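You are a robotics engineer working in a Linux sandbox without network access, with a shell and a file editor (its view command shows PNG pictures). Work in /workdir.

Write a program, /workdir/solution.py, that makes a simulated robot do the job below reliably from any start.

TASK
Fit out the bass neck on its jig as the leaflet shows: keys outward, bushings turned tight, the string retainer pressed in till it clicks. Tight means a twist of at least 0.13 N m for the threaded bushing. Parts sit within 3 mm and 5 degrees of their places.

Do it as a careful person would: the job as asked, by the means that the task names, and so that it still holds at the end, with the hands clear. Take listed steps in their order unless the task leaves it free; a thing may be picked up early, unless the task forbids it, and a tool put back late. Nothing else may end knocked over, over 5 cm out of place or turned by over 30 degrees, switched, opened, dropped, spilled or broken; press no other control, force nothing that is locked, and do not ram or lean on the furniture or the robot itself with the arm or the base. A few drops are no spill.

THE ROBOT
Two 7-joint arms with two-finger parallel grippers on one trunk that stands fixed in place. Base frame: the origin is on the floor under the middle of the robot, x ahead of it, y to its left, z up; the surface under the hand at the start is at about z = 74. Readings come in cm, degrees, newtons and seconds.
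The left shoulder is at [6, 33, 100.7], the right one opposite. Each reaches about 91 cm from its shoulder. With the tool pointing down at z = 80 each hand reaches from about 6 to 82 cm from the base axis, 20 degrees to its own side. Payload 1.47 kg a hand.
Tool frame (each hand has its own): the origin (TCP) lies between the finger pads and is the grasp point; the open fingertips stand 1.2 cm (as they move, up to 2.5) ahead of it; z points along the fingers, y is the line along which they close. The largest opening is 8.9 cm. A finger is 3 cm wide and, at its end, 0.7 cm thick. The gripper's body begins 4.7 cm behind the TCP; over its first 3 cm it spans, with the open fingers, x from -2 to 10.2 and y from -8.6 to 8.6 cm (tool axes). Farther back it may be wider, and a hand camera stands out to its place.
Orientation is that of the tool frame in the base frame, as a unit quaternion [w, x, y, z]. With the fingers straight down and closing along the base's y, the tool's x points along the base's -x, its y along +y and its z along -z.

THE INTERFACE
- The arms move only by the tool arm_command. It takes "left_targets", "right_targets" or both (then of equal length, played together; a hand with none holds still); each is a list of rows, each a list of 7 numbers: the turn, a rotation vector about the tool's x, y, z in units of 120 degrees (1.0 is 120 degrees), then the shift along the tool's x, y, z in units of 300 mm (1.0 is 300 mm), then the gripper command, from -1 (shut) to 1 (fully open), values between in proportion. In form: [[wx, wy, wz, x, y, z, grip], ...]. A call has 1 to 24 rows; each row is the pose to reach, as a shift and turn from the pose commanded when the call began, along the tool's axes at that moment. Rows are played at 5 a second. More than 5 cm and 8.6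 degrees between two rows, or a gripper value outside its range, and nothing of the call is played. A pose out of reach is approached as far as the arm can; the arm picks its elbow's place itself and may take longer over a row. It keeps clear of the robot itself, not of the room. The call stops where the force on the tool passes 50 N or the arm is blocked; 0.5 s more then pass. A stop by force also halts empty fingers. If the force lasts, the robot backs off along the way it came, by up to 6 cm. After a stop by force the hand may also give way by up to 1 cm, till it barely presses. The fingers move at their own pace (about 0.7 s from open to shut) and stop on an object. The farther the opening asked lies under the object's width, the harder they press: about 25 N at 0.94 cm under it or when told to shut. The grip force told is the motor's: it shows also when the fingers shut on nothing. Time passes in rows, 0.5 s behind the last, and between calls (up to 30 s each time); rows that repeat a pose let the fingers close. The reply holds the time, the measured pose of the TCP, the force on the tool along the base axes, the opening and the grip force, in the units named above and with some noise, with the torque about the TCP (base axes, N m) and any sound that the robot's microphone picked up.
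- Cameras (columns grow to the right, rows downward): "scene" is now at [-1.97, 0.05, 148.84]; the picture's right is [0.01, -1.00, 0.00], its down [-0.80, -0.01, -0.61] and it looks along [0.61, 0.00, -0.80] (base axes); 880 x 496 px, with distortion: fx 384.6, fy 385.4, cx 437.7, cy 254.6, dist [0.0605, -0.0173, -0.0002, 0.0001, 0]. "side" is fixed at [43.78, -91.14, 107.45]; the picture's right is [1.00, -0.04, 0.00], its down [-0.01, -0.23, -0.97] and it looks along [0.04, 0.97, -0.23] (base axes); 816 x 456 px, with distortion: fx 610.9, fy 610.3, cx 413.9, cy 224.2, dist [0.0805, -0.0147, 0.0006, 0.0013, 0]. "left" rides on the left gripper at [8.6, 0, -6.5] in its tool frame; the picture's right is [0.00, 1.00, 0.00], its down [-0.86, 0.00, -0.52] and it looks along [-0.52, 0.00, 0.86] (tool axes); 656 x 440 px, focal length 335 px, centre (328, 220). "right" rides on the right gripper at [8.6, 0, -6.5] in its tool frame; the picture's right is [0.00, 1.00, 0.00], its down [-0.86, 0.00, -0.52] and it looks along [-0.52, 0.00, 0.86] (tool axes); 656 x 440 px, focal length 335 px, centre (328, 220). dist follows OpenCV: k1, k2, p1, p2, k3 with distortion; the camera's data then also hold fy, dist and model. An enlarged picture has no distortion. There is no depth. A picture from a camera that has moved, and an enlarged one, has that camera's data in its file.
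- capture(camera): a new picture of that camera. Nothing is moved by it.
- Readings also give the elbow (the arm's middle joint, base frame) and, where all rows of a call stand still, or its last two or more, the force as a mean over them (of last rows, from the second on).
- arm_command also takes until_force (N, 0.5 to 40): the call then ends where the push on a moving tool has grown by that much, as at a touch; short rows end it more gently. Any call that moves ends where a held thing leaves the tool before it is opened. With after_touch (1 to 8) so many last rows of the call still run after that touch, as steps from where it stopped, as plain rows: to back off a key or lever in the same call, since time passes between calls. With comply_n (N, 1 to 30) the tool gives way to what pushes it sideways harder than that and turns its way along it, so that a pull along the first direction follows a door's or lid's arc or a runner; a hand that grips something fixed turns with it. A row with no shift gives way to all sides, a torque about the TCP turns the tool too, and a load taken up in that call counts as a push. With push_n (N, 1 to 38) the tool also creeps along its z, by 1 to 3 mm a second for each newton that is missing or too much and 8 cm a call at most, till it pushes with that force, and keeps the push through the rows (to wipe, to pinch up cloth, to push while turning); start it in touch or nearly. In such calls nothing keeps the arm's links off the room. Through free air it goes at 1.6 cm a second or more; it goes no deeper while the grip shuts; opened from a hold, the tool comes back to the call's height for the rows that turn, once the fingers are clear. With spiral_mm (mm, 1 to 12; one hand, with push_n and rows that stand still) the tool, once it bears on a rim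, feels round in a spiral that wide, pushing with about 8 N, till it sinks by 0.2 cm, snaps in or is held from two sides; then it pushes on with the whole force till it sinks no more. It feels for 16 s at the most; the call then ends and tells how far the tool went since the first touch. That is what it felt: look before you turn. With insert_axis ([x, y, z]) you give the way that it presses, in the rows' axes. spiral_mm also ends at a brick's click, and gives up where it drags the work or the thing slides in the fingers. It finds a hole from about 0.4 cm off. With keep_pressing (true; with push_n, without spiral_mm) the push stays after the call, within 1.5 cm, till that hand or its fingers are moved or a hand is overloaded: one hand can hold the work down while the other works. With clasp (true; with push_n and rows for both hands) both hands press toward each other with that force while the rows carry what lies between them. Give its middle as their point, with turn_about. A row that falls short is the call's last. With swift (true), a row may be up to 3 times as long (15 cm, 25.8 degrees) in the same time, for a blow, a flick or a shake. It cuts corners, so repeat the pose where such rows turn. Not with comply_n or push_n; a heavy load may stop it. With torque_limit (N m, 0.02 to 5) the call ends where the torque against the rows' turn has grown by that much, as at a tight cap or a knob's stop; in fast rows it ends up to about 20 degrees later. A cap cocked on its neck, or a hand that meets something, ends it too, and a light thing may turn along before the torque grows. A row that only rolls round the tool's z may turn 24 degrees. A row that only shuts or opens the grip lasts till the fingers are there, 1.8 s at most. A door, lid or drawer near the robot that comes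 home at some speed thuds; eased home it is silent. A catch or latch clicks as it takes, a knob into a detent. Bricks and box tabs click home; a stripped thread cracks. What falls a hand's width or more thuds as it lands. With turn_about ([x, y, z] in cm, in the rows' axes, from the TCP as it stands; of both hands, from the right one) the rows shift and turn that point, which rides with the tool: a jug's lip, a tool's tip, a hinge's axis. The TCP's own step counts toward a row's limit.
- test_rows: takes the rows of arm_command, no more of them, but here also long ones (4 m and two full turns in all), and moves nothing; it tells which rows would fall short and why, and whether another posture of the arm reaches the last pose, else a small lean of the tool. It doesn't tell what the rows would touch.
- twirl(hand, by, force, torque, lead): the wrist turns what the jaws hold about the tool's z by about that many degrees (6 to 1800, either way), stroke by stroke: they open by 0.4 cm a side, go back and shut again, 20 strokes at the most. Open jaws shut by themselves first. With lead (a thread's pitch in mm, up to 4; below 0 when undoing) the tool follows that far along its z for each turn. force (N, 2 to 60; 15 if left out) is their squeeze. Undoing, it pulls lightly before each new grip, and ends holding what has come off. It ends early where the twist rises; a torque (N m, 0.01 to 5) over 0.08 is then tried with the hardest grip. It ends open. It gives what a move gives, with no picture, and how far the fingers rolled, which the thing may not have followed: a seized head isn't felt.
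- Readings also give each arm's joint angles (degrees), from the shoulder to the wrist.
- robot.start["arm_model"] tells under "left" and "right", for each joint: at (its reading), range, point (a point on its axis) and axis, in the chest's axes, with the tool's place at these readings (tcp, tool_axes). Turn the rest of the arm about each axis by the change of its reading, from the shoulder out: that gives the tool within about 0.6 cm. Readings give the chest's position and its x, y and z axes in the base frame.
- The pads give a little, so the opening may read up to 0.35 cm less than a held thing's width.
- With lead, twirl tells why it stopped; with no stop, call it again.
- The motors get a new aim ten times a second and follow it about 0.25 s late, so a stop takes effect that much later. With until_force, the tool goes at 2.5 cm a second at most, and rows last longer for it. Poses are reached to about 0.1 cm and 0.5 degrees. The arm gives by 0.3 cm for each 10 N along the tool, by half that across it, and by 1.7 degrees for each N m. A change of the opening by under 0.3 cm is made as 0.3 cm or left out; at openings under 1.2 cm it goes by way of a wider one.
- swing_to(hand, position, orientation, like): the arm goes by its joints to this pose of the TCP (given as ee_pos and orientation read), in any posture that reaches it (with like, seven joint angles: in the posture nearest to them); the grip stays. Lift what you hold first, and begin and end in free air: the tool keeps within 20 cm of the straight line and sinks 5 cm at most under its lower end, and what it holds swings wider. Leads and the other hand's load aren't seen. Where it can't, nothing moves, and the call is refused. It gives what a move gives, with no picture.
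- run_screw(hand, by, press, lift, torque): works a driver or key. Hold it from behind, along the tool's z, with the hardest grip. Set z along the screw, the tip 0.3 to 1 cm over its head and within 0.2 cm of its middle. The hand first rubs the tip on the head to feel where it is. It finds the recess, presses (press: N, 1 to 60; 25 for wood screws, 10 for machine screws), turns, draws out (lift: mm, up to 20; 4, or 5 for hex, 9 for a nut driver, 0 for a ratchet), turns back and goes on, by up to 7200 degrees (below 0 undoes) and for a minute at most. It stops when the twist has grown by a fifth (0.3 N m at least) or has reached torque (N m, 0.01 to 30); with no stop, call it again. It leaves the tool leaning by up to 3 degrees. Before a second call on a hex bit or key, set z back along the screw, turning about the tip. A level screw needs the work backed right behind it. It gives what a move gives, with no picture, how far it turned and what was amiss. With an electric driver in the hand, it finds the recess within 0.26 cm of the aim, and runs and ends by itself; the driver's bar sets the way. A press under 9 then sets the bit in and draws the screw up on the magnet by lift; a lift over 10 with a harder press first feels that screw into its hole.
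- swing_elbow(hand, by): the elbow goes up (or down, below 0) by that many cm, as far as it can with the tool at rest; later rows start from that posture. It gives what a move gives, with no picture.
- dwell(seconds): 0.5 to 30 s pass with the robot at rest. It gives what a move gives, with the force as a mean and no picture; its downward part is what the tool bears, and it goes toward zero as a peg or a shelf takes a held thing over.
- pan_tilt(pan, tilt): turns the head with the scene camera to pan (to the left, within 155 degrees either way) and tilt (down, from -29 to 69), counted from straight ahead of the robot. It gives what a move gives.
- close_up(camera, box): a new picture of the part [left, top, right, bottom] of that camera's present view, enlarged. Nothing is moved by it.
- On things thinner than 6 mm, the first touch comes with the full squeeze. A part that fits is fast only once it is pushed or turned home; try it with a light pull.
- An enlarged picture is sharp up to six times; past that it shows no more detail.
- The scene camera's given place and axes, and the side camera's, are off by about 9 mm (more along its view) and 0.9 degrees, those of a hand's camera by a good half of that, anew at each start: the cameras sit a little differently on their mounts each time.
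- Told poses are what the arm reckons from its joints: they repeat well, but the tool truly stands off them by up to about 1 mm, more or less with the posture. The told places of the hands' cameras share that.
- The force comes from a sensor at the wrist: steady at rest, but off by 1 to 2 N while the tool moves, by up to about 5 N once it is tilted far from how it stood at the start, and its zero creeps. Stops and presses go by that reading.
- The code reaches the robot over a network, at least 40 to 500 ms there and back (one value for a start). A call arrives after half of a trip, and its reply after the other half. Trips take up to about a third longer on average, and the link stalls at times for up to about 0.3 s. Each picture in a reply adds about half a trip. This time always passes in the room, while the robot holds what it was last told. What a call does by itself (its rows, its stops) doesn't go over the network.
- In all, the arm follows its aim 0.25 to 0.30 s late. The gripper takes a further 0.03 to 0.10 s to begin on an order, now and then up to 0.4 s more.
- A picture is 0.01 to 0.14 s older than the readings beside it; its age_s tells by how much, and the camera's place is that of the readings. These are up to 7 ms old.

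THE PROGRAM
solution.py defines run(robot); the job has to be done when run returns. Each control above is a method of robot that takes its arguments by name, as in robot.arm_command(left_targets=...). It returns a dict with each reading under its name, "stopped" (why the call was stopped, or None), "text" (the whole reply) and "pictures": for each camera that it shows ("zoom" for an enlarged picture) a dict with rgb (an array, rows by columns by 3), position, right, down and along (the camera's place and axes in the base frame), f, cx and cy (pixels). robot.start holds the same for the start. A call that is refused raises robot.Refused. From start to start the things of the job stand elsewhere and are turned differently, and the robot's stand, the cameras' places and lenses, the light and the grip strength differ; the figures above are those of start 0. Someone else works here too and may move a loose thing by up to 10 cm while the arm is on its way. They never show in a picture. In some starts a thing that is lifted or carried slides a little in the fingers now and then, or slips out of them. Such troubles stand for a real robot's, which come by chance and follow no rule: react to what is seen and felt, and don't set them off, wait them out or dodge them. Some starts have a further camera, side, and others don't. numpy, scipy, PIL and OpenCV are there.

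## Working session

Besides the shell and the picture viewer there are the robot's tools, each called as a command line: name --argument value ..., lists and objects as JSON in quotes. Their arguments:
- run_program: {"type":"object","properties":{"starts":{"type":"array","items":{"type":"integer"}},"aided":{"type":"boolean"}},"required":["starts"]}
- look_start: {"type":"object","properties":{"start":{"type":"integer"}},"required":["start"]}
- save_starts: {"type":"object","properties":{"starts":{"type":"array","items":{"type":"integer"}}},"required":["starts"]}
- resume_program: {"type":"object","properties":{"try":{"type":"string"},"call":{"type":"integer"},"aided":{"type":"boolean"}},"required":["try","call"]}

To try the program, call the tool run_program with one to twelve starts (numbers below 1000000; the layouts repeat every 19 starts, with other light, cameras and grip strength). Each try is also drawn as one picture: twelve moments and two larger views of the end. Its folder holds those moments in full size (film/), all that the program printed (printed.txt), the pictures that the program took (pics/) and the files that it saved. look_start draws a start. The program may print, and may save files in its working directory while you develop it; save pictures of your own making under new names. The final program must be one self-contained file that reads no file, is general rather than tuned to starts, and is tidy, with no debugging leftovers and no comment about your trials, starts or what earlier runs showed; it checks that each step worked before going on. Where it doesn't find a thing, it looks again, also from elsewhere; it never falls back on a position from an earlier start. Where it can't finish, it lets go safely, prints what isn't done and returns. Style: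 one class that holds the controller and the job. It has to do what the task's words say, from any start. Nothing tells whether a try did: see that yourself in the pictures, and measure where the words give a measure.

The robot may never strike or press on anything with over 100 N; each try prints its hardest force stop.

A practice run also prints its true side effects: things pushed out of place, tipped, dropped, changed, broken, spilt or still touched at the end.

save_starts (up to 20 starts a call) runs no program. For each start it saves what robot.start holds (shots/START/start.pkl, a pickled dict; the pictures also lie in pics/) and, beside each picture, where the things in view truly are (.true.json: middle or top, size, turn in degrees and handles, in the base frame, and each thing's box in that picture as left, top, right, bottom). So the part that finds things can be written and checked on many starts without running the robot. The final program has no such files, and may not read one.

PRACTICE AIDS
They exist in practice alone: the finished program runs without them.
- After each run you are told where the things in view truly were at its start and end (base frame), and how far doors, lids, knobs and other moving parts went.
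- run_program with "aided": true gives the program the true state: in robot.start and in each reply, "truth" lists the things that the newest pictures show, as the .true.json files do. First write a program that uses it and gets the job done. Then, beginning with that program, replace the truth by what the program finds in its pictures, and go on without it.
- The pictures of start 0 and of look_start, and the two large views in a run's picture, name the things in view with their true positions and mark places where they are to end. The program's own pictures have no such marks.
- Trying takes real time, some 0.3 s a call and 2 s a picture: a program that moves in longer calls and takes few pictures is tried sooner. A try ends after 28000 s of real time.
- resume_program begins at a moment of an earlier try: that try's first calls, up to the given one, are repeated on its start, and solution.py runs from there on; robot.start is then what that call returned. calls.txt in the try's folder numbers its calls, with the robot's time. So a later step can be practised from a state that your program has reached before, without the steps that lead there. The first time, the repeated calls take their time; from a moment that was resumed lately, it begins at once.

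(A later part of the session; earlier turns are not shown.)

run_program --starts '[1,3,5,6,8,9,10,12,13,15,16,17]' --aided true

```text
start 1: the program ran to its end; ended at 2283 s after 632 calls; force stops 0; side effects: none; picture: runs/042_start1/film.png
truly, at the start (base frame, cm): machine head middle [54.5, 28.4, 76.4], turned 121.0 degrees; machine head middle [46.9, 13.3, 76.4], turned 82.0 degrees; machine head middle [53.3, 1.8, 76.4], turned -98.0 degrees; machine head middle [44.2, 2.0, 76.4], turned 81.0 degrees; bass neck middle [78.3, -3.8, 75.0], turned -98.0 degrees; bone nut middle [68.6, -13.7, 74.6], turned -3.0 degrees; threaded bushing middle [54.5, -28.1, 74.8], turned -57.0 degrees; threaded bushing middle [67.6, -28.6, 74.8], turned 3.0 degrees; threaded bushing middle [45.0, -10.9, 74.8], turned -85.0 degrees; threaded bushing middle [54.8, -13.6, 74.8], turned -106.0 degrees; string retainer middle [41.5, -31.0, 74.8], turned -127.0 degrees; bushing board middle [48.3, -27.5, 74.9], turned -90.0 degrees; power lead middle [52.5, -51.2, 74.2]; power plug middle [63.7, -49.1, 74.5], turned 90.0 degrees; power plug middle [63.7, -53.3, 74.5], turned 90.0 degrees; patch lead middle [52.3, -59.7, 74.3]
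truly, at the end (base frame, cm): 
real 4307s ipped and was raked out|bushing 4: the bushing could not be gripped and was raked out|bushing 4: the bushing is not where it was seen|bushing 4: no bushing was found|bushing 4: the bushing could not be gripped and was raked out|bushing 4: the bushing could not be gripped and was raked out|bushing 4: the bushing could not be gripped and was raked out|Not done: bushing 4, tightening 4, nut, retainer

start 3: the program ran to its end; ended at 3101 s after 897 calls; force stops 0; side effects: none; picture: runs/042_start3/film.png
truly, at the start (base frame, cm): machine head middle [55.3, 0.5, 76.4], turned -168.0 degrees; machine head middle [51.8, 12.9, 76.4], turned -158.0 degrees; machine head middle [55.1, 27.9, 76.4], turned -173.0 degrees; machine head middle [47.6, -11.4, 76.4], turned 22.0 degrees; bass neck middle [74.4, -9.9, 75.0], turned -86.0 degrees; bone nut middle [46.9, 19.2, 74.6], turned -6.0 degrees; threaded bushing middle [61.7, -38.9, 74.8], turned 164.0 degrees; threaded bushing middle [53.4, -11.0, 74.8], turned 10.0 degrees; threaded bushing middle [45.9, 6.9, 74.8], turned -126.0 degrees; threaded bushing middle [53.8, -25.0, 74.8], turned 168.0 degrees; string retainer middle [42.8, -24.7, 74.8], turned -176.0 degrees; bushing board middle [48.3, -27.5, 74.9], turned -90.0 degrees; burnt valve middle [50.8, 49.0, 79.2], turned -90.0 degrees; power lead middle [52.5, -51.2, 74.2]
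truly, at the end (base frame, cm): machine head middle [65.9, 8.5, 77.6], turned 89.0 degrees; machine head middle [65.9, 13.5, 77.6], turned 89.0 degrees; machine head middle [56.7, 13.5, 77.6], turned -91.0 degrees; machine head middle [56.7, 8.5, 77.6], turned -90.0 degrees; bass neck middle [61.2, -7.2, 77.6], turned -90.0 degrees; bone nut middle [55.4, 10.6, 77.5], turned -178.0 degrees; threaded bushing middle [58.8, 8.5, 78.0], turned -175.0 degrees; threaded bushing middle [63.8, 8.5, 78.0], turned 6.0 degrees; threaded bushing middle [63.8, 13.5, 78.0], turned -115.0 degrees; threaded bushing middle [58.8, 13.5, 78.0], turned -174.0 degrees; string retainer middle [42.8, -24.7, 74.8], turned -176.0 degrees; burnt valve middle [50.8, 49.0, 79.2], turned -90.0 degrees; valve holder middle [50.8, 49.0, 74.9], turned -90.0 degrees; power lead middle [52.5, -51.2, 74.2]; bushing board middle [48.3, -27.5, 74.9], turned -90.0 degrees; patch lead middle [52.3, -59.7, 74.3]
real 4228s ly in the fingers|bushing 4: the bushing is not properly in the fingers|nut: the nut is not properly in the fingers|nut: no nut was found|nut: no nut was found|nut: no nut was found|nut: the nut is not where it was seen|nut: the nut is not where it was seen|nut: the nut is not where it was seen|nut: no nut was found|nut: no nut was found|nut: neither hand can get at the nut|Not done: nut, retainer

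start 5: the program ran to its end; ended at 1627 s after 505 calls; force stops 0; side effects: none; picture: runs/042_start5/film.png
truly, at the start (base frame, cm): machine head middle [50.3, -6.4, 76.4], turned 18.0 degrees; machine head middle [41.4, 14.9, 76.4], turned 116.0 degrees; machine head middle [63.1, -4.6, 76.4], turned 156.0 degrees; machine head middle [48.7, 7.3, 76.4], turned -71.0 degrees; bass neck middle [74.6, 8.4, 75.0], turned 96.0 degrees; bone nut middle [40.2, 5.5, 74.6], turned -152.0 degrees; threaded bushing middle [38.3, -6.3, 74.8], turned -3.0 degrees; threaded bushing middle [63.7, -24.2, 74.8], turned -96.0 degrees; threaded bushing middle [38.2, -31.6, 74.8], turned 101.0 degrees; threaded bushing middle [58.2, -33.3, 74.8], turned 30.0 degrees; string retainer middle [36.9, -17.7, 74.8], turned 126.0 degrees; bushing board middle [43.3, -22.5, 74.9], turned -90.0 degrees; power lead middle [47.5, -46.2, 74.2]; power plug middle [58.7, -44.1, 74.5], turned 90.0 degrees; power plug middle [58.7, -48.3, 74.5], turned 90.0 degrees; patch lead middle [47.3, -54.7, 74.3]
truly, at the end (base frame, cm): machine head middle [51.7, 13.5, 77.6], turned -91.0 degrees; machine head middle [60.9, 18.5, 77.6], turned 89.0 degrees; machine head middle [60.9, 13.5, 77.6], turned 90.0 degrees; machine head middle [51.7, 18.6, 77.6], turned -91.0 degrees; bass neck middle [56.2, -2.2, 77.6], turned -90.0 degrees; bone nut middle [56.2, 8.8, 78.7], turned -90.0 degrees; threaded bushing middle [58.8, 18.5, 78.0], turned 4.0 degrees; threaded bushing middle [58.8, 13.5, 78.0], turned -55.0 degrees; threaded bushing middle [53.8, 13.5, 78.0], turned 124.0 degrees; threaded bushing middle [53.8, 18.5, 78.0], turned 64.0 degrees; string retainer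 middle [56.2, 11.1, 78.1], turned -179.0 degrees; burnt valve middle [45.8, 54.0, 79.2], turned -90.0 degrees; power lead middle [47.5, -46.2, 74.2]; valve holder middle [45.8, 54.0, 74.9], turned -90.0 degrees; patch lead middle [47.3, -54.7, 74.3]; power lead middle [47.5, -63.4, 74.2]
real 3239s head 3: the head is not properly in the fingers|bushing 3: the bushing is not properly in the fingers|nut: the nut is not properly in the fingers|The neck is fitted out.

start 6: the program ran to its end; ended at 1762 s after 575 calls; force stops 0; side effects: none; picture: runs/042_start6/film.png
truly, at the start (base frame, cm): machine head middle [39.8, 15.6, 76.4], turned 24.0 degrees; machine head middle [47.5, 23.6, 76.4], turned -69.0 degrees; machine head middle [44.8, 31.4, 76.4], turned -106.0 degrees; machine head middle [48.6, -7.2, 76.4], turned 128.0 degrees; bass neck middle [74.7, -3.5, 75.0], turned -85.0 degrees; bone nut middle [37.7, -26.1, 74.6], turned -132.0 degrees; threaded bushing middle [43.0, -1.1, 74.8], turned -83.0 degrees; threaded bushing middle [36.1, -38.3, 74.8], turned -58.0 degrees; threaded bushing middle [40.8, -9.1, 74.8], turned 153.0 degrees; threaded bushing middle [48.6, 4.5, 74.8], turned -39.0 degrees; string retainer middle [63.7, -24.4, 74.8], turned -166.0 degrees; bushing board middle [43.3, -27.5, 74.9], turned -90.0 degrees; burnt valve middle [45.8, 49.0, 79.2], turned -90.0 degrees; valve holder middle [45.8, 49.0, 74.9], turned -90.0 degrees
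truly, at the end (base frame, cm): machine head middle [60.9, 13.5, 77.6], turned 89.0 degrees; machine head middle [51.7, 13.6, 77.6], turned -91.0 degrees; machine head middle [51.7, 8.5, 77.6], turned -91.0 degrees; machine head middle [60.9, 8.5, 77.6], turned 89.0 degrees; bass neck middle [56.3, -7.2, 77.6], turned -90.0 degrees; bone nut middle [56.3, 3.8, 78.7], turned -90.0 degrees; threaded bushing middle [53.8, 13.5, 78.0], turned -57.0 degrees; threaded bushing middle [53.8, 8.5, 78.0], turned 3.0 degrees; threaded bushing middle [58.8, 8.5, 78.0], turned -177.0 degrees; threaded bushing middle [58.8, 13.5, 78.0], turned -57.0 degrees; string retainer middle [56.3, 6.1, 78.1], turned -45.0 degrees; burnt valve middle [45.8, 49.0, 79.2], turned -90.0 degrees; valve holder middle [45.8, 49.0, 74.9], turned -90.0 degrees; power lead middle [47.5, -51.2, 74.2]; bushing board middle [43.3, -27.5, 74.9], turned -90.0 degrees; patch lead middle [47.3, -59.7, 74.3]
real 2438s bushing 1: the bushing is not properly in the fingers|bushing 2: the bushing has moved|bushing 4: the bushing is not properly in the fingers|nut: the nut is not properly in the fingers|retainer: the retainer is not properly in the fingers|retainer: the retainer is not properly in the fingers|The neck is fitted out.

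start 8: the program ran to its end; ended at 2152 s after 694 calls; force stops 0; side effects: none; picture: runs/042_start8/film.png
truly, at the start (base frame, cm): machine head middle [29.3, 39.5, 76.4], turned 32.0 degrees; machine head middle [27.4, 20.3, 76.4], turned 39.0 degrees; machine head middle [41.6, 26.5, 76.4], turned 71.0 degrees; machine head middle [22.4, -27.3, 76.4], turned 11.0 degrees; bass neck middle [58.6, 9.9, 75.0], turned -85.0 degrees; bone nut middle [47.8, 12.1, 74.6], turned 134.0 degrees; threaded bushing middle [26.5, 7.3, 74.8], turned -16.0 degrees; threaded bushing middle [33.0, 7.4, 74.8], turned -143.0 degrees; threaded bushing middle [34.1, -8.7, 74.8], turned 144.0 degrees; threaded bushing middle [35.4, -28.7, 74.8], turned 38.0 degrees; string retainer middle [51.5, -25.6, 74.8], turned -94.0 degrees; bushing board middle [28.3, -22.5, 74.9], turned -90.0 degrees; scrap tray middle [45.3, 50.5, 75.5], turned -90.0 degrees; burnt valve middle [30.8, 54.0, 79.2], turned -90.0 degrees; valve holder middle [30.8, 54.0, 74.9], turned -90.0 degrees
truly, at the end (base frame, cm): machine head middle [36.7, 18.6, 77.6], turned -91.0 degrees; machine head middle [45.9, 13.5, 77.6], turned 89.0 degrees; machine head middle [45.9, 18.5, 77.6], turned 89.0 degrees; machine head middle [36.7, 13.6, 77.6], turned -92.0 degrees; bass neck middle [41.3, -2.2, 77.6], turned -90.0 degrees; bone nut middle [41.3, 8.8, 78.7], turned -90.0 degrees; threaded bushing middle [43.8, 13.5, 78.0], turned 4.0 degrees; threaded bushing middle [43.8, 18.5, 78.0], turned -176.0 degrees; threaded bushing middle [38.8, 13.5, 78.0], turned -116.0 degrees; threaded bushing middle [38.8, 18.5, 78.0], turned 64.0 degrees; string retainer middle [41.3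, 11.1, 78.1], turned -179.0 degrees; burnt valve middle [30.8, 54.0, 79.2], turned -90.0 degrees; power lead middle [32.5, -46.2, 74.2]; valve holder middle [30.8, 54.0, 74.9], turned -90.0 degrees; patch lead middle [32.3, -54.7, 74.3]; power plug middle [43.7, -44.1, 74.5], turned 90.0 degrees
real 3466s bushing 3: the bushing is not properly in the fingers|bushing 4: no bushing was found|bushing 4: the bushing is not properly in the fingers|nut: the nut is not properly in the fingers|nut: the nut could not be handed over|nut: the nut is not properly in the fingers|The neck is fitted out.

start 9: the program ran to its end; ended at 2900 s after 1175 calls; force stops 1, the hardest at 50 N; side effects: none; picture: runs/042_start9/film.png
truly, at the start (base frame, cm): machine head middle [40.6, 21.0, 76.4], turned 91.0 degrees; machine head middle [35.3, 31.8, 76.4], turned -71.0 degrees; machine head middle [35.6, 2.1, 76.4], turned -2.0 degrees; machine head middle [41.6, 14.3, 76.4], turned -99.0 degrees; bass neck middle [67.2, 0.2, 75.0], turned -90.0 degrees; bone nut middle [45.3, -20.2, 74.6], turned 21.0 degrees; threaded bushing middle [43.8, -5.3, 74.8], turned 49.0 degrees; threaded bushing middle [58.7, -36.2, 74.8], turned -169.0 degrees; threaded bushing middle [57.5, -16.6, 74.8], turned -36.0 degrees; threaded bushing middle [35.5, -6.1, 74.8], turned -49.0 degrees; string retainer middle [41.9, -10.9, 74.8], turned -90.0 degrees; bushing board middle [38.3, -27.5, 74.9], turned -90.0 degrees; power plug middle [53.7, -49.1, 74.5], turned 90.0 degrees; power lead middle [42.5, -51.2, 74.2]
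truly, at the end (base frame, cm): machine head middle [55.9, 13.5, 77.6], turned 89.0 degrees; machine head middle [46.7, 8.6, 77.6], turned -91.0 degrees; machine head middle [55.9, 8.5, 77.6], turned 90.0 degrees; machine head middle [46.7, 13.6, 77.6], turned -91.0 degrees; bass neck middle [51.2, -7.2, 77.6], turned -90.0 degrees; bone nut middle [51.4, 3.8, 78.7], turned -90.0 degrees; threaded bushing middle [53.8, 13.5, 78.0], turned 65.0 degrees; threaded bushing middle [48.8, 8.5, 78.0], turned -175.0 degrees; threaded bushing middle [48.8, 13.5, 78.0], turned 5.0 degrees; threaded bushing middle [53.8, 8.5, 78.0], turned -54.0 degrees; string retainer middle [51.3, 6.1, 78.1], turned -57.0 degrees; burnt valve middle [40.8, 49.0, 79.2], turned -90.0 degrees; valve holder middle [40.8, 49.0, 74.9], turned -90.0 degrees; power lead middle [42.5, -51.2, 74.2]; patch lead middle [42.3, -59.7, 74.3]; bushing board middle [38.3, -27.5, 74.9], turned -90.0 degrees
real 4319s he fingers|neck: the neck did not go in|neck: the neck did not go in|neck: the neck did not go in|neck: the neck did not go in|bushing 1: the bushing is not properly in the fingers|bushing 4: the bushing is not properly in the fingers|nut: the nut is not properly in the fingers|nut: the nut is not properly in the fingers|retainer: the retainer is not properly in the fingers|The neck is fitted out.

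start 10: the program ran to its end; ended at 2211 s after 636 calls; force stops 0; side effects: none; picture: runs/042_start10/film.png
truly, at the start (base frame, cm): machine head middle [49.2, 39.4, 76.4], turned 155.0 degrees; machine head middle [39.4, 30.3, 76.4], turned 45.0 degrees; machine head middle [38.6, 23.2, 76.4], turned 91.0 degrees; machine head middle [34.2, 15.3, 76.4], turned -164.0 degrees; bass neck middle [67.3, 11.4, 75.0], turned -95.0 degrees; bone nut middle [37.2, 5.7, 74.6], turned 72.0 degrees; threaded bushing middle [31.9, 27.2, 74.8], turned -92.0 degrees; threaded bushing middle [58.1, 14.7, 74.8], turned -67.0 degrees; threaded bushing middle [49.5, -21.7, 74.8], turned 160.0 degrees; threaded bushing middle [41.0, 11.0, 74.8], turned 89.0 degrees; string retainer middle [46.5, -3.5, 75.0], turned -157.0 degrees; bushing board middle [38.3, -12.5, 74.9], turned -90.0 degrees; burnt valve middle [40.8, 64.0, 79.2], turned -90.0 degrees; power lead middle [42.5, -36.2, 74.2]; power plug middle [53.7, -34.1, 74.5], turned 90.0 degrees
truly, at the end (base frame, cm): machine head middle [55.9, 28.5, 77.6], turned 89.0 degrees; machine head middle [46.7, 28.5, 77.6], turned -91.0 degrees; machine head middle [55.9, 23.5, 77.6], turned 89.0 degrees; machine head middle [46.7, 23.5, 77.6], turned -90.0 degrees; bass neck middle [51.3, 7.8, 77.6], turned -90.0 degrees; bone nut middle [51.3, 18.8, 78.7], turned 90.0 degrees; threaded bushing middle [48.8, 28.5, 78.0], turned 4.0 degrees; threaded bushing middle [53.8, 28.5, 78.0], turned -116.0 degrees; threaded bushing middle [48.8, 23.5, 78.0], turned -176.0 degrees; threaded bushing middle [53.8, 23.5, 78.0], turned -176.0 degrees; string retainer middle [51.3, 21.1, 78.1], turned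 -135.0 degrees; patch lead middle [42.3, -44.8, 74.3]; power lead middle [42.5, -53.4, 74.2]; power lead middle [42.5, -36.2, 74.2]; burnt valve middle [40.8, 64.0, 79.2], turned -90.0 degrees; valve holder middle [40.8, 64.0, 74.9], turned -90.0 degrees
real 3309s bushing 2: the bushing is not properly in the fingers|bushing 3: the bushing is not properly in the fingers|bushing 4: the bushing is not properly in the fingers|nut: the nut is not properly in the fingers|retainer: the retainer is not properly in the fingers|The neck is fitted out.

start 12: the program ran to its end; ended at 1924 s after 663 calls; force stops 0; side effects: none; picture: runs/042_start12/film.png
truly, at the start (base frame, cm): machine head middle [56.9, 29.8, 76.4], turned -84.0 degrees; machine head middle [48.6, 11.1, 76.4], turned 119.0 degrees; machine head middle [65.7, 23.5, 76.4], turned -103.0 degrees; machine head middle [47.6, -4.9, 76.4], turned 123.0 degrees; bass neck middle [78.5, 3.2, 75.0], turned -93.0 degrees; bone nut middle [50.9, 3.1, 74.6], turned 159.0 degrees; threaded bushing middle [55.0, -2.2, 74.8], turned 163.0 degrees; threaded bushing middle [43.5, -31.2, 74.8], turned 1.0 degrees; threaded bushing middle [67.4, -22.6, 74.8], turned -138.0 degrees; threaded bushing middle [67.9, -10.1, 74.8], turned 153.0 degrees; string retainer middle [55.7, -19.2, 74.8], turned 11.0 degrees; bushing board middle [48.3, -22.5, 74.9], turned -90.0 degrees; power lead middle [52.5, -46.2, 74.2]; power plug middle [63.7, -44.1, 74.5], turned 90.0 degrees; power plug middle [63.7, -48.3, 74.5], turned 90.0 degrees; patch lead middle [52.3, -54.7, 74.3]
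truly, at the end (base frame, cm): machine head middle [56.7, 18.6, 77.6], turned -91.0 degrees; machine head middle [65.9, 13.5, 77.6], turned 89.0 degrees; machine head middle [65.9, 18.5, 77.6], turned 89.0 degrees; machine head middle [56.7, 13.6, 77.6], turned -91.0 degrees; bass neck middle [61.2, -2.2, 77.6], turned -90.0 degrees; bone nut middle [61.4, 8.8, 78.7], turned -90.0 degrees; threaded bushing middle [63.8, 18.5, 78.0], turned 125.0 degrees; threaded bushing middle [58.8, 13.5, 78.0], turned 125.0 degrees; threaded bushing middle [58.8, 18.5, 78.0], turned -116.0 degrees; threaded bushing middle [63.8, 13.5, 78.0], turned -175.0 degrees; string retainer middle [61.3, 11.1, 78.1], turned -166.0 degrees; burnt valve middle [50.8, 54.0, 79.2], turned -90.0 degrees; valve holder middle [50.8, 54.0, 74.9], turned -90.0 degrees; power lead middle [52.5, -46.2, 74.2]; patch lead middle [52.3, -54.7, 74.3]; power lead middle [52.5, -63.4, 74.2]
real 2408s neck: the neck is not properly in the fingers|bushing 1: the bushing is not properly in the fingers|bushing 3: the bushing has moved|bushing 4: the bushing is not properly in the fingers|nut: the nut is not properly in the fingers|retainer: the retainer is not properly in the fingers|retainer: the retainer is not properly in the fingers|The neck is fitted out.

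start 13: the program ran to its end; ended at 1747 s after 527 calls; force stops 0; side effects: none; picture: runs/042_start13/film.png
truly, at the start (base frame, cm): machine head middle [52.5, 47.1, 76.4], turned -61.0 degrees; machine head middle [47.5, 21.4, 76.4], turned -115.0 degrees; machine head middle [54.1, 3.8, 76.4], turned -88.0 degrees; machine head middle [72.5, -4.0, 76.4], turned 175.0 degrees; bass neck middle [74.3, 26.0, 75.0], turned -93.0 degrees; bone nut middle [60.2, 38.2, 74.6], turned 61.0 degrees; threaded bushing middle [43.8, -19.2, 74.8], turned 93.0 degrees; threaded bushing middle [54.1, -15.5, 74.8], turned 158.0 degrees; threaded bushing middle [47.5, 13.0, 74.8], turned 14.0 degrees; threaded bushing middle [64.8, -19.6, 74.8], turned -168.0 degrees; string retainer middle [55.0, -22.7, 74.8], turned -106.0 degrees; bushing board middle [48.3, -12.5, 74.9], turned -90.0 degrees; power lead middle [52.5, -36.2, 74.2]; power plug middle [63.7, -34.1, 74.5], turned 90.0 degrees; patch lead middle [52.3, -44.7, 74.3]; power plug middle [63.7, -38.3, 74.5], turned 90.0 degrees
truly, at the end (base frame, cm): machine head middle [56.7, 28.6, 77.6], turned -91.0 degrees; machine head middle [65.9, 28.5, 77.6], turned 89.0 degrees; machine head middle [56.7, 23.6, 77.6], turned -90.0 degrees; machine head middle [65.9, 23.5, 77.6], turned 90.0 degrees; bass neck middle [61.3, 7.8, 77.6], turned -90.0 degrees; bone nut middle [61.3, 18.8, 78.7], turned 90.0 degrees; threaded bushing middle [58.8, 23.5, 78.0], turned 125.0 degrees; threaded bushing middle [63.8, 23.6, 78.0], turned -174.0 degrees; threaded bushing middle [63.8, 28.5, 78.0], turned 5.0 degrees; threaded bushing middle [58.8, 28.5, 78.0], turned -116.0 degrees; string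 retainer middle [61.3, 21.1, 78.1], turned 45.0 degrees; patch lead middle [52.3, -44.7, 74.3]; burnt valve middle [50.8, 64.0, 79.2], turned -90.0 degrees; power lead middle [52.5, -53.4, 74.2]; power lead middle [52.5, -36.2, 74.2]; valve holder middle [50.8, 64.0, 74.9], turned -90.0 degrees
real 3420s head 2: the head is not properly in the fingers|bushing 2: the bushing is not properly in the fingers|nut: the nut is not properly in the fingers|retainer: the retainer is not properly in the fingers|The neck is fitted out.

start 15: the program ran to its end; ended at 2430 s after 822 calls; force stops 0; side effects: none; picture: runs/042_start15/film.png
truly, at the start (base frame, cm): machine head middle [40.4, 22.5, 76.4], turned 82.0 degrees; machine head middle [37.2, 14.2, 76.4], turned 147.0 degrees; machine head middle [35.7, -1.3, 76.4], turned 108.0 degrees; machine head middle [38.8, 32.7, 76.4], turned 14.0 degrees; bass neck middle [66.1, 2.1, 75.0], turned 103.0 degrees; bone nut middle [43.3, 0.3, 74.6], turned -54.0 degrees; threaded bushing middle [43.7, -23.2, 74.8], turned -125.0 degrees; threaded bushing middle [43.4, -36.6, 74.8], turned 177.0 degrees; threaded bushing middle [40.4, -9.1, 74.8], turned 45.0 degrees; threaded bushing middle [44.3, -13.5, 74.8], turned 132.0 degrees; string retainer middle [45.8, -9.5, 74.8], turned 156.0 degrees; bushing board middle [38.3, -27.5, 74.9], turned -90.0 degrees
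truly, at the end (base frame, cm): machine head middle [55.9, 13.5, 77.6], turned 89.0 degrees; machine head middle [55.9, 8.5, 77.6], turned 89.0 degrees; machine head middle [46.7, 8.5, 77.6], turned -91.0 degrees; machine head middle [46.7, 13.6, 77.6], turned -91.0 degrees; bass neck middle [51.2, -7.2, 77.6], turned -90.0 degrees; bone nut middle [51.4, 3.8, 78.7], turned 90.0 degrees; threaded bushing middle [48.8, 13.5, 78.0], turned -116.0 degrees; threaded bushing middle [48.8, 8.5, 78.0], turned -175.0 degrees; threaded bushing middle [53.8, 13.5, 78.0], turned 65.0 degrees; threaded bushing middle [53.8, 8.5, 78.0], turned 124.0 degrees; string retainer middle [51.3, 6.1, 78.1], turned 105.0 degrees; burnt valve middle [40.8, 49.0, 79.2], turned -90.0 degrees; valve holder middle [40.8, 49.0, 74.9], turned -90.0 degrees; power lead middle [42.5, -51.2, 74.2]; patch lead middle [42.3, -59.7, 74.3]; bushing board middle [38.3, -27.5, 74.9], turned -90.0 degrees
real 3578s gers|nut: the nut is not properly in the fingers|nut: the nut is not properly in the fingers|nut: the nut is not properly in the fingers|nut: the nut is not properly in the fingers|nut: the nut is not properly in the fingers|nut: the nut is not properly in the fingers|retainer: the retainer is not properly in the fingers|retainer: the retainer is not properly in the fingers|The neck is fitted out.

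start 16: the program ran to its end; ended at 2526 s after 924 calls; force stops 0; side effects: none; picture: runs/042_start16/film.png
truly, at the start (base frame, cm): machine head middle [48.4, 30.3, 76.4], turned -43.0 degrees; machine head middle [47.4, 7.3, 76.4], turned -15.0 degrees; machine head middle [41.2, -4.8, 76.4], turned -12.0 degrees; machine head middle [39.7, 3.1, 76.4], turned 70.0 degrees; bass neck middle [71.3, -3.0, 75.0], turned -94.0 degrees; bone nut middle [62.3, -33.9, 74.6], turned 73.0 degrees; threaded bushing middle [43.3, -12.5, 74.8], turned 116.0 degrees; threaded bushing middle [47.6, -13.1, 74.8], turned 105.0 degrees; threaded bushing middle [48.5, -0.1, 74.8], turned 19.0 degrees; threaded bushing middle [52.1, -40.3, 74.8], turned -109.0 degrees; string retainer middle [49.8, -34.6, 74.8], turned 56.0 degrees; bushing board middle [43.3, -27.5, 74.9], turned -90.0 degrees; power plug middle [58.7, -49.1, 74.5], turned 90.0 degrees; power plug middle [58.7, -53.3, 74.5], turned 90.0 degrees; power lead middle [47.5, -51.2, 74.2]; patch plug middle [59.4, -57.7, 74.6], turned 90.0 degrees
truly, at the end (base frame, cm): machine head middle [51.7, 13.6, 77.6], turned -91.0 degrees; machine head middle [60.9, 13.5, 77.6], turned 89.0 degrees; machine head middle [51.7, 8.5, 77.6], turned -90.0 degrees; machine head middle [60.9, 8.4, 77.6], turned 89.0 degrees; bass neck middle [56.3, -7.3, 77.6], turned -90.0 degrees; bone nut middle [56.3, 3.8, 78.7], turned 90.0 degrees; threaded bushing middle [53.8, 13.5, 78.0], turned 129.0 degrees; threaded bushing middle [58.8, 8.5, 78.0], turned 129.0 degrees; threaded bushing middle [58.8, 13.5, 78.0], turned 9.0 degrees; threaded bushing middle [53.8, 8.5, 78.0], turned -110.0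 degrees; string retainer middle [56.3, 6.1, 78.1], turned 45.0 degrees; burnt valve middle [45.8, 49.0, 79.2], turned -90.0 degrees; valve holder middle [45.8, 49.0, 74.9], turned -90.0 degrees; power lead middle [47.5, -51.2, 74.2]; bushing board middle [43.3, -27.5, 74.9], turned -90.0 degrees; patch lead middle [47.3, -59.8, 74.3]
real 4719s ut of its seat|bushing 2: the bushing is not properly in the fingers|bushing 2: the bushing is not properly in the fingers|bushing 3: the bushing is not properly in the fingers|bushing 4: the bushing is not properly in the fingers|nut: the nut is not properly in the fingers|retainer: the retainer is not properly in the fingers|retainer: the retainer is not where it was seen|The neck is fitted out.

start 17: the program ran to its end; ended at 1867 s after 575 calls; force stops 0; side effects: none; picture: runs/042_start17/film.png
truly, at the start (base frame, cm): machine head middle [38.0, 17.6, 76.4], turned -2.0 degrees; machine head middle [38.0, 33.4, 76.4], turned 74.0 degrees; machine head middle [51.6, 28.1, 76.4], turned 69.0 degrees; machine head middle [36.6, -2.9, 76.4], turned 59.0 degrees; bass neck middle [62.7, 11.3, 75.0], turned -87.0 degrees; bone nut middle [42.0, 11.5, 74.6], turned 15.0 degrees; threaded bushing middle [59.5, -16.8, 74.8], turned 60.0 degrees; threaded bushing middle [45.3, -25.3, 74.8], turned 136.0 degrees; threaded bushing middle [61.7, -28.0, 74.8], turned 135.0 degrees; threaded bushing middle [44.6, 3.4, 74.8], turned -99.0 degrees; string retainer middle [32.1, -26.4, 74.8], turned 47.0 degrees; bushing board middle [38.3, -22.5, 74.9], turned -90.0 degrees; power lead middle [42.5, -46.2, 74.2]; power plug middle [53.7, -44.1, 74.5], turned 90.0 degrees; power plug middle [53.7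, -48.3, 74.5], turned 90.0 degrees
truly, at the end (base frame, cm): machine head middle [55.9, 13.5, 77.6], turned 89.0 degrees; machine head middle [46.7, 18.5, 77.6], turned -91.0 degrees; machine head middle [55.9, 18.5, 77.6], turned 89.0 degrees; machine head middle [46.7, 13.6, 77.6], turned -90.0 degrees; bass neck middle [51.3, -2.2, 77.6], turned -90.0 degrees; bone nut middle [51.2, 8.8, 78.7], turned 90.0 degrees; threaded bushing middle [53.8, 13.5, 78.0], turned 123.0 degrees; threaded bushing middle [48.8, 18.5, 78.0], turned 64.0 degrees; threaded bushing middle [48.8, 13.6, 78.0], turned -176.0 degrees; threaded bushing middle [53.8, 18.5, 78.0], turned -116.0 degrees; string retainer middle [51.3, 11.1, 78.1], turned -180.0 degrees; burnt valve middle [40.8, 54.0, 79.2], turned -90.0 degrees; power lead middle [42.5, -46.2, 74.2]; valve holder middle [40.8, 54.0, 74.9], turned -90.0 degrees; patch lead middle [42.3, -54.7, 74.3]; power lead middle [42.5, -63.4, 74.2]
real 3835s head 3: the head is not properly in the fingers|bushing 3: the bushing is not properly in the fingers|bushing 4: the bushing is not properly in the fingers|bushing 4: the bushing could not be gripped and was raked out|bushing 4: the bushing could not be gripped and was raked out|nut: the nut is not properly in the fingers|The neck is fitted out.
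```

```bash
cd /workdir; for s in 1 3 9 15 16; do echo "=== $s"; grep -E '^([a-z]+( [0-9])?:|The|Not|   DROPPED|Trace)' runs/042_start$s/log.txt | cut -c1-220; done
```

```text
=== 1
   DROPPED head at [63.77  8.44 84.42] [('machin', [54.5, 28.4, 76.4], 121.0, 0), ('machin', [65.9, 13.5, 77.6], 90.0, 0), ('machin', [53.3, 1.8, 76.4], -98.0, 0), ('machin', [65.6, 8.5, 77.5], 90.0, 10)]
head 2: the head is not properly in the fingers
   DROPPED bushing at [60.61  5.27 87.08] [('thread', [54.5, -28.1, 74.8], -57.0, 0), ('thread', [67.6, -28.6, 74.8], 3.0, 0), ('thread', [57.9, 2.3, 76.0], -48.0, 0), ('thread', [63.8, 13.5, 78.0], -119.0, 0), ('bushin'
bushing 2: the bushing is not properly in the fingers
bushing 4: the bushing is not properly in the fingers
bushing 4: the bushing has moved
   DROPPED bushing at [58.71  8.44 87.99] [('thread', [58.8, 13.5, 78.0], 2.0, 0), ('thread', [55.5, 5.8, 74.8], 58.0, 180), ('thread', [63.8, 8.5, 78.0], -57.0, 0), ('thread', [63.8, 13.5, 78.0], -118.0, 0), ('bushin', 
bushing 4: the bushing is not properly in the fingers
bushing 4: the bushing could not be gripped and was raked out
bushing 4: the bushing could not be gripped and was raked out
bushing 4: the bushing is not where it was seen
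bushing 4: no bushing was found
bushing 4: the bushing could not be gripped and was raked out
bushing 4: the bushing could not be gripped and was raked out
bushing 4: the bushing could not be gripped and was raked out
Not done: bushing 4, tightening 4, nut, retainer
=== 3
   DROPPED bushing at [53.45  9.7  85.06] [('thread', [61.7, -38.9, 74.8], 164.0, 0), ('thread', [53.4, -11.0, 74.8], 10.0, 0), ('thread', [49.7, 8.3, 74.8], -118.0, 0), ('thread', [53.8, -25.0, 74.8], 168.0, 0), ('bushi
bushing 1: the bushing is not properly in the fingers
bushing 4: the bushing is not properly in the fingers
   DROPPED bushing at [57.03  7.39 87.87] [('thread', [53.6, 5.3, 74.8], -146.0, 0), ('thread', [63.8, 8.5, 78.0], 6.0, 0), ('thread', [63.8, 13.5, 78.0], -115.0, 0), ('thread', [58.8, 13.5, 78.0], -174.0, 0), ('bushin',
bushing 4: the bushing is not properly in the fingers
   DROPPED nut at [57.92  7.3  88.05] [('bone n', [55.4, 10.6, 77.5], -178.0, 107)]
nut: the nut is not properly in the fingers
nut: no nut was found
nut: no nut was found
nut: no nut was found
nut: the nut is not where it was seen
nut: the nut is not where it was seen
nut: the nut is not where it was seen
nut: no nut was found
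nut: no nut was found
nut: neither hand can get at the nut
Not done: nut, retainer
=== 9
   DROPPED head at [53.73 13.47 84.55] [('machin', [54.3, 13.9, 77.8], 94.0, 11), ('machin', [35.3, 31.8, 76.4], -71.0, 0), ('machin', [35.6, 2.1, 76.4], -2.0, 0), ('machin', [41.6, 14.3, 76.4], -99.0, 0)]
head 1: the head is not properly in the fingers
   DROPPED head at [46.62 12.85 89.17] [('machin', [55.9, 13.5, 77.6], 90.0, 0), ('machin', [39.9, 16.7, 76.4], -78.0, 0), ('machin', [55.9, 8.6, 77.6], 90.0, 0), ('machin', [45.8, 13.5, 77.2], -84.0, 27)]
head 4: the head is not properly in the fingers
neck: the neck did not go in
neck: the neck did not go in
neck: the neck did not go in
neck: the neck did not go in
   DROPPED bushing at [51.61  9.31 88.53] [('thread', [50.2, 6.3, 78.9], 117.0, 67), ('thread', [58.7, -36.2, 74.8], -169.0, 0), ('thread', [57.5, -16.6, 74.8], -36.0, 0), ('thread', [35.5, -6.1, 74.8], -49.0, 0), ('bush
bushing 1: the bushing is not properly in the fingers
   DROPPED bushing at [48.76  8.47 88.24] [('thread', [53.8, 13.5, 78.0], 65.0, 0), ('thread', [39.9, 1.5, 74.9], 126.0, 67), ('thread', [48.8, 13.5, 78.0], 4.0, 0), ('thread', [53.8, 8.5, 78.0], -54.0, 0), ('bushin', [3
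bushing 4: the bushing is not properly in the fingers
nut: the nut is not properly in the fingers
   DROPPED nut at [45.01  3.17 85.77] [('bone n', [41.5, 3.8, 74.3], 71.0, 90)]
nut: the nut is not properly in the fingers
   DROPPED retainer at [45.01 -5.2  84.84] [('string', [44.3, -2.2, 75.0], 105.0, 180)]
retainer: the retainer is not properly in the fingers
The neck is fitted out.
=== 15
   DROPPED bushing at [53.82 13.46 87.49] [('thread', [43.7, -23.2, 74.8], -125.0, 0), ('thread', [43.4, -36.6, 74.8], 177.0, 0), ('thread', [52.6, 11.4, 78.8], 90.0, 0), ('thread', [44.3, -13.5, 74.8], 132.0, 0), ('bush
bushing 1: the bushing is not properly in the fingers
   DROPPED bushing at [48.81  8.45 87.4 ] [('thread', [48.8, 13.5, 78.0], -117.0, 0), ('thread', [47.2, 7.7, 78.8], -147.0, 0), ('thread', [53.8, 13.5, 78.0], 65.0, 0), ('thread', [53.8, 8.5, 78.0], 124.0, 0), ('bushin',
bushing 4: the bushing is not properly in the fingers
   DROPPED nut at [51.29  3.74 85.87] [('bone n', [51.6, 3.9, 78.7], -90.0, 0)]
nut: the nut is not properly in the fingers
nut: the nut is not properly in the fingers
nut: the nut is not properly in the fingers
   DROPPED nut at [45.59  0.03 88.15] [('bone n', [44.1, 0.7, 74.3], -49.0, 90)]
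nut: the nut is not properly in the fingers
nut: the nut is not properly in the fingers
   DROPPED nut at [45.25  0.11 88.04] [('bone n', [45.4, 1.5, 74.6], 2.0, 0)]
nut: the nut is not properly in the fingers
   DROPPED retainer at [44.4  -6.5  82.26] [('string', [44.5, -10.9, 75.0], -89.0, 180)]
retainer: the retainer is not properly in the fingers
retainer: the retainer is not properly in the fingers
The neck is fitted out.
=== 16
neck: the neck is not properly in the fingers
neck: the neck is not properly in the fingers
neck: a head is out of its seat
neck: the neck has slipped in the fingers
neck: a head is out of its seat
bushing 2: the bushing is not properly in the fingers
   DROPPED bushing at [58.73  8.5  87.54] [('thread', [43.3, -12.5, 74.8], 116.0, 0), ('thread', [58.7, 7.0, 78.9], 54.0, 67), ('thread', [58.8, 13.5, 78.0], 9.0, 0), ('thread', [52.1, -40.3, 74.8], -109.0, 0), ('bushin'
bushing 2: the bushing is not properly in the fingers
   DROPPED bushing at [52.95 11.34 88.36] [('thread', [45.5, 5.0, 75.0], 30.0, 104), ('thread', [58.8, 8.5, 78.0], 129.0, 0), ('thread', [58.8, 13.5, 78.0], 9.0, 0), ('thread', [52.1, -40.3, 74.8], -109.0, 0), ('bushin',
bushing 3: the bushing is not properly in the fingers
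   DROPPED bushing at [49.6   6.66 86.22] [('thread', [53.8, 13.5, 78.0], 129.0, 0), ('thread', [58.8, 8.5, 78.0], 129.0, 0), ('thread', [58.8, 13.5, 78.0], 9.0, 0), ('thread', [45.6, 4.9, 74.8], -81.0, 0), ('bushin', [4
bushing 4: the bushing is not properly in the fingers
   DROPPED nut at [48.76  3.33 84.66] [('bone n', [45.9, 3.3, 74.6], 121.0, 0)]
nut: the nut is not properly in the fingers
   DROPPED retainer at [56.39  6.16 85.79] [('string', [54.8, 6.7, 78.8], -65.0, 90)]
retainer: the retainer is not properly in the fingers
retainer: the retainer is not where it was seen
The neck is fitted out.
```

```bash
cd /workdir; grep -v fit_loosely runs/042_start1/log.txt | awk '/DROPPED bushing at \[58.71/{c=1} c' | grep -E '^(   plan|   best|   fit take|bushing|   things|#.*(rake|move<take|grip<take))' | cut -c1-200 | head -70
```

```text
bushing 4: the bushing is not properly in the fingers
   things [('board', [48.3, -27.6], 90), ('bushing', [55.5, 5.8], 47), ('nut', [68.7, -13.8], 177), ('retainer', [41.8, -30.7], 69)]
   plan bushing rake left w 0.0 o 0.0 lean 0 roll 0 to [52.47  4.01 74.  ] tilt 0 124.9s
   best inspect bushing [450, 452] sup 0.80 ev 19 [55.44  5.77 75.6 ] yaw 16.1 tilt 180 d [ -0.03   0.05   1.6   47.32 173.67  -0.  ]
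   plan bushing rake left w 0.0 o 0.0 lean 0 roll 0 to [52.41  4.02 75.6 ] tilt 180 57.9s
   fit take bushing [455] sup 0.76 ev 11 [55.47  5.82 75.6 ] yaw 19.1 tilt 180 d [-0.04  0.04  0.   -0.   -0.   -2.95]
bushing 4: the bushing could not be gripped and was raked out
   things [('board', [48.3, -27.5], 90), ('bushing', [55.5, 5.7], -5), ('nut', [68.7, -13.7], 177), ('retainer', [41.8, -30.7], 77)]
   plan bushing rake left w 0.0 o 0.0 lean 0 roll 0 to [52.43  3.95 74.  ] tilt 0 41.7s
   best inspect bushing [473, 475] sup 0.80 ev 19 [55.4   5.72 75.6 ] yaw 21.2 tilt 180 d [ -0.07   0.01   1.6  -40.92 175.29   0.  ]
   plan bushing rake left w 0.0 o 0.0 lean 0 roll -0 to [52.37  3.97 75.6 ] tilt 180 33.4s
   fit take bushing [478] sup 0.85 ev 11 [55.4   5.68 75.6 ] yaw 22.8 tilt 180 d [ 0.01 -0.04  0.   -0.    0.   -1.55]
bushing 4: the bushing could not be gripped and was raked out
   things [('board', [48.3, -27.5], 90), ('bushing', [55.4, 5.7], 36), ('nut', [68.7, -13.8], 177), ('retainer', [41.8, -30.8], 71)]
   plan bushing rake right w 0.0 o 0.0 lean 0 roll 0 to [52.36  3.94 74.  ] tilt 0 41.8s
   best inspect bushing [495, 497] sup 0.76 ev 14 [55.36  5.74 75.6 ] yaw 27.6 tilt 180 d [  0.01   0.06   1.6   13.46 179.5   -0.  ]
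bushing 4: the bushing is not where it was seen
   best inspect bushing [523, 525] sup 0.33 ev -4 [ 48.32 -35.92  75.6 ] yaw 47.3 tilt 180 d [ -0.65  -0.05   1.28  38.13 117.16  53.06]
   best inspect bushing [529, 531] sup 0.33 ev -4 [ 48.28 -35.89  75.6 ] yaw 21.7 tilt 180 d [ -0.6    0.11   1.26  -5.62 113.06 -28.66]
   best inspect bushing [535, 537] sup 0.59 ev 0 [ 57.83 -25.86  75.14] yaw 0.9 tilt 95 d [ 4.06  1.18 -0.27 -1.32 24.71  0.38]
   best inspect bushing [541, 543] sup 0.39 ev -3 [ 48.32 -35.9   75.6 ] yaw -12.8 tilt 180 d [ -0.41  -0.25   1.36 -64.22  91.76 -61.08]
   best inspect bushing [548, 550] sup 0.30 ev -14 [69.62 38.98 75.6 ] yaw 21.9 tilt 180 d [  0.39   0.83   2.12 109.37  26.56 135.61]
   best inspect bushing [554, 556] sup 0.26 ev -15 [69.71 39.04 75.6 ] yaw 28.2 tilt 180 d [ -0.56  -1.     0.42 -43.16  99.69  -3.53]
   things [('board', [48.3, -27.6], 90), ('nut', [68.7, -13.7], 177), ('retainer', [41.9, -30.5], 43)]
bushing 4: no bushing was found
   things [('board', [48.3, -27.6], 90), ('bushing', [55.4, 5.7], 11), ('nut', [68.7, -13.8], 177), ('retainer', [41.8, -30.7], 71)]
   plan bushing rake right w 0.0 o 0.0 lean 0 roll 0 to [52.34  3.92 74.  ] tilt 0 35.4s
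   best inspect bushing [571, 573] sup 0.80 ev 16 [55.37  5.67 75.6 ] yaw 13.0 tilt 180 d [ -0.     0.     1.6   -2.99 179.98   0.  ]
   plan bushing rake right w 0.0 o 0.0 lean 0 roll 0 to [52.34  3.92 75.6 ] tilt 180 37.0s
   fit take bushing [576] sup 0.76 ev 8 [55.33  5.7  75.6 ] yaw 13.0 tilt 180 d [0.03 0.04 0.   0.   0.   0.08]
bushing 4: the bushing could not be gripped and was raked out
   things [('board', [48.3, -27.5], 90), ('bushing', [55.3, 5.6], 41), ('nut', [68.7, -13.7], 177), ('retainer', [41.8, -30.5], -5)]
   plan bushing rake left w 0.0 o 0.0 lean 0 roll 0 to [52.27  3.86 74.  ] tilt 0 40.5s
   best inspect bushing [595, 597] sup 0.82 ev 20 [55.24  5.63 75.6 ] yaw 7.0 tilt 180 d [ -0.03   0.05   1.6   52.97 172.03  -0.  ]
   plan bushing rake left w 0.0 o 0.0 lean 0 roll -0 to [52.21  3.88 75.6 ] tilt 180 44.2s
   fit take bushing [600] sup 0.75 ev 9 [55.27  5.71 75.6 ] yaw 7.8 tilt 180 d [-0.03  0.07  0.   -0.   -0.   -0.79]
bushing 4: the bushing could not be gripped and was raked out
   things [('board', [48.2, -27.6], 90), ('bushing', [55.2, 5.6], 34), ('nut', [68.7, -13.7], 177), ('retainer', [41.8, -30.5], -1)]
   plan bushing rake left w 0.0 o 0.0 lean 0 roll 0 to [52.19  3.83 74.  ] tilt 0 37.6s
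   best inspect bushing [618, 620] sup 0.83 ev 20 [55.19  5.56 75.6 ] yaw 23.4 tilt 180 d [ -0.04  -0.     1.6   16.16 179.27  -0.  ]
   plan bushing rake right w 0.0 o 0.0 lean 0 roll 0 to [52.71  3.08 75.6 ] tilt 180 38.5s
   fit take bushing [624] sup 0.70 ev 7 [55.22  5.66 75.6 ] yaw 23.9 tilt 180 d [-0.06  0.08  0.   -0.    0.   -0.56]
bushing 4: the bushing could not be gripped and was raked out
```

```bash
cd /workdir; grep -v fit_loosely runs/042_start9/log.txt | awk '/== fit_neck/{c=1} /== start_bush/{c=0} c' | grep -E '^(   plan|   SLID|   best insp|   fit (check|sight)|neck|==|   -> )' | cut -c1-170 | awk '{ if ($1=="->") printf "%s ", $3; else if ($1=="fit" && $2=="sight_held") next; else print }' | head -70; grep -n '50 N\|passed' runs/042_start9/log.txt | cut -c1-300
```

```text
== fit_neck () call 231
   best inspect neck [234, 236] sup 0.80 ev 116 [67.05 18.17 74.  ] yaw -89.7 tilt 0 d [ 0.3   0.01  0.    0.    0.   -0.13]
   fit check_seated head [238, 240] sup 0.82 ev 61 [53.79 13.43 75.24] yaw 89.9 tilt 0 d [-0.04 -0.01  0.04  0.01  0.05 -0.06]
   fit check_seated head [238, 240] sup 0.83 ev 70 [53.81  8.49 75.2 ] yaw 90.2 tilt 0 d [ 0.01 -0.03  0.   -0.21  0.01  0.23]
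   fit check_seated head [238, 240] sup 0.48 ev -3 [48.8  13.71 74.97] yaw -89.5 tilt 3 d [-0.24  0.02 -0.23  1.36  2.76  0.51]
   fit check_seated head [238, 240] sup 0.83 ev 67 [48.79  8.44 75.21] yaw -89.8 tilt 0 d [0.04 0.02 0.01 0.03 0.01 0.18]
   plan neck fit left w 4.8 o 6.8 lean 0 roll 0 to [51.28 10.98 76.6 ] tilt 0 0.1s
   best inspect neck [242, 244] sup 0.80 ev 115 [67.03 18.26 74.  ] yaw -89.6 tilt 0 d [-0.09 -0.02  0.    0.    0.    0.02]
   plan neck fit left w 4.8 o 6.8 lean 0 roll 0 to [51.28 10.98 76.6 ] tilt 0 0.1s
   SLID [-0.19 -0.03 -0.11] [-0.05  0.29  0.13]
1.949    SLID [-0.06  0.03 -1.72] [-0.04 -5.12 -0.11]
1.991    SLID [ 0.07  0.03 -1.61] [-0.14 -4.87 -0.09]
2.036    SLID [ 0.22 -0.02 -1.8 ] [ 0.28 -5.62  0.11]
1.986    SLID [ 0.4   0.07 -1.67] [-0.33 -5.13 -0.34]
2.056    SLID [ 0.53  0.   -1.59] [ 0.18 -5.06  0.06]
2.043    SLID [ 0.64 -0.01 -1.49] [ 0.   -4.88  0.02]
1.997    SLID [ 0.81  0.03 -1.5 ] [ 0.09 -5.16 -0.03]
1.972    SLID [ 0.94 -0.02 -1.41] [-0.01 -5.11  0.06]
2.017    SLID [ 1.08 -0.04 -1.35] [-0.24 -5.17 -0.07]
2.418    SLID [ 0.88  0.06 -0.94] [ 0.25 -3.88 -0.  ]
3.83 3.831 3.87 3.81 3.777 3.759 neck: the neck did not go in
== fit_neck () call 319
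== survey () call 319
   best inspect neck [333, 335] sup 0.81 ev 126 [66.38 17.94 74.  ] yaw -88.4 tilt 0 d [ 0.28 -0.    0.    0.    0.   -0.12]
   fit check_seated head [337, 339] sup 0.85 ev 77 [53.8  13.45 75.18] yaw 90.0 tilt 0 d [-0.03 -0.02 -0.02 -0.29  0.09  0.03]
   fit check_seated head [337, 339] sup 0.83 ev 71 [53.81  8.5  75.16] yaw 90.3 tilt 0 d [ 0.02 -0.04 -0.04 -0.24  0.    0.26]
   fit check_seated head [337, 339] sup 0.45 ev -9 [48.79 13.55 74.93] yaw -89.8 tilt 1 d [-0.08  0.01 -0.27  1.21  0.74  0.18]
   fit check_seated head [337, 339] sup 0.84 ev 72 [48.78  8.46 75.17] yaw -89.6 tilt 0 d [ 0.02  0.   -0.03 -0.05  0.19  0.41]
   plan neck fit left w 4.8 o 6.8 lean 0 roll 0 to [51.28 10.98 76.6 ] tilt 0 0.1s
   best inspect neck [341, 343] sup 0.80 ev 127 [66.39 18.01 74.  ] yaw -88.4 tilt 0 d [-0.07  0.01  0.    0.    0.    0.  ]
   plan neck fit left w 4.8 o 6.8 lean 0 roll 0 to [51.28 10.98 76.6 ] tilt 0 0.1s
1.951    SLID [-0.06  0.03 -1.69] [-0.05 -5.09 -0.1 ]
2.019    SLID [ 0.07 -0.04 -1.71] [ 0.02 -5.26  0.15]
2.018    SLID [ 0.24  0.07 -1.66] [ 0.07 -5.09 -0.28]
2.043    SLID [ 0.38  0.   -1.64] [-0.08 -5.11 -0.03]
2.035    SLID [ 0.53 -0.02 -1.59] [ 0.13 -5.07  0.08]
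2.04    SLID [ 0.67  0.   -1.55] [ 0.18 -5.14  0.08]
2.015    SLID [ 0.79 -0.02 -1.46] [-0.01 -5.04  0.09]
2.009    SLID [ 0.93  0.   -1.4 ] [ 0.06 -5.1   0.03]
2.016    SLID [ 1.06  0.01 -1.33] [-0.01 -5.13 -0.04]
2.035    SLID [ 1.17 -0.12 -1.22] [-0.63 -5.09 -0.2 ]
3.849 3.88 3.805 3.92 3.858 3.849 neck: the neck did not go in
1.669 == fit_neck () call 420
== survey () call 420
   best inspect neck [434, 436] sup 0.80 ev 122 [66.39 17.66 74.  ] yaw -88.1 tilt 0 d [ 0.27 -0.01  0.    0.    0.   -0.16]
   fit check_seated head [438, 440] sup 0.84 ev 72 [53.79 13.43 75.21] yaw 90.1 tilt 0 d [-0.05 -0.01  0.01 -0.16  0.09  0.08]
   fit check_seated head [438, 440] sup 0.81 ev 67 [53.81  8.49 75.19] yaw 90.2 tilt 0 d [ 0.02 -0.03 -0.01 -0.16 -0.07  0.21]
   fit check_seated head [438, 440] sup 0.43 ev -13 [48.82 13.6  74.96] yaw -87.9 tilt 2 d [-0.12  0.04 -0.24  1.42  1.42  2.13]
   fit check_seated head [438, 440] sup 0.85 ev 73 [48.79  8.45 75.2 ] yaw -89.6 tilt 0 d [ 0.03  0.02 -0.   -0.02  0.15  0.39]
   plan neck fit left w 4.8 o 6.8 lean 0 roll 0 to [51.28 10.98 76.6 ] tilt 0 0.1s
   best inspect neck [442, 444] sup 0.81 ev 129 [66.38 17.71 74.  ] yaw -88.1 tilt 0 d [-0.05 -0.    0.    0.    0.    0.05]
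   plan neck fit left w 4.8 o 6.8 lean 0 roll 0 to [51.28 10.98 76.6 ] tilt 0 0.1s
   SLID [-0.16  0.17 -0.01] [-0.    0.13 -0.47]
2.017    SLID [-0.05  0.01 -1.7 ] [-0.06 -5.09 -0.03]
2.05    SLID [ 0.07 -0.06 -1.67] [ 0.16 -5.1   0.22]
2.069    SLID [ 0.22  0.07 -1.63] [ 0.14 -4.98 -0.25]
2.064    SLID [ 0.38 -0.02 -1.69] [ 0.19 -5.26  0.13]
2.045    SLID [ 0.5  -0.   -1.53] [-0.01 -4.83 -0.02]
2.005    SLID [ 0.68 -0.02 -1.6 ] [-0.03 -5.24  0.05]
2.017    SLID [ 0.79 -0.01 -1.47] [ 0.1  -5.03  0.09]
2.051    SLID [ 0.9  -0.01 -1.37] [-0.09 -4.92 -0.05]
2.037    SLID [ 1.04 -0.02 -1.32] [-0.12 -5.07 -0.01]
1.991    SLID [ 1.2  -0.02 -1.27] [-0.32 -5.21 -0.18]
3.694 3.918 3.885 3.815 3.754 3.76 neck: the neck did not go in
1.788 == fit_neck () call 521
== survey () call 521
   best inspect neck [535, 537] sup 0.80 ev 125 [66.46 17.46 74.  ] yaw -88.2 tilt 0 d [ 0.27 -0.01  0.    0.    0.   -0.13]
   fit check_seated head [539, 541] sup 0.83 ev 71 [53.79 13.44 75.24] yaw 90.1 tilt 0 d [-0.04 -0.01  0.04 -0.18  0.07  0.07]
   fit check_seated head [539, 541] sup 0.83 ev 70 [53.81  8.5  75.21] yaw 90.3 tilt 0 d [ 0.02 -0.03  0.01 -0.16  0.02  0.3 ]
   fit check_seated head [539, 541] sup 0.45 ev -10 [48.81 13.5  74.97] yaw -87.9 tilt 2 d [-0.03  0.04 -0.23  1.66 -0.17  2.11]
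796:#317 607s call2<move arm_c l n=12  [66.89  0.88 76.71] yaw 90.8 tilt 49.8 w 4.81 F [-0.6, -0.4, -3.0] q [-9, 59, 36, 85, 33, 36, -106] M [0.08, -0.07, 0.05] stopped in row 12 (left hand): the force on the tool passed its limit at 50 N (the readings are from after the stop)
```

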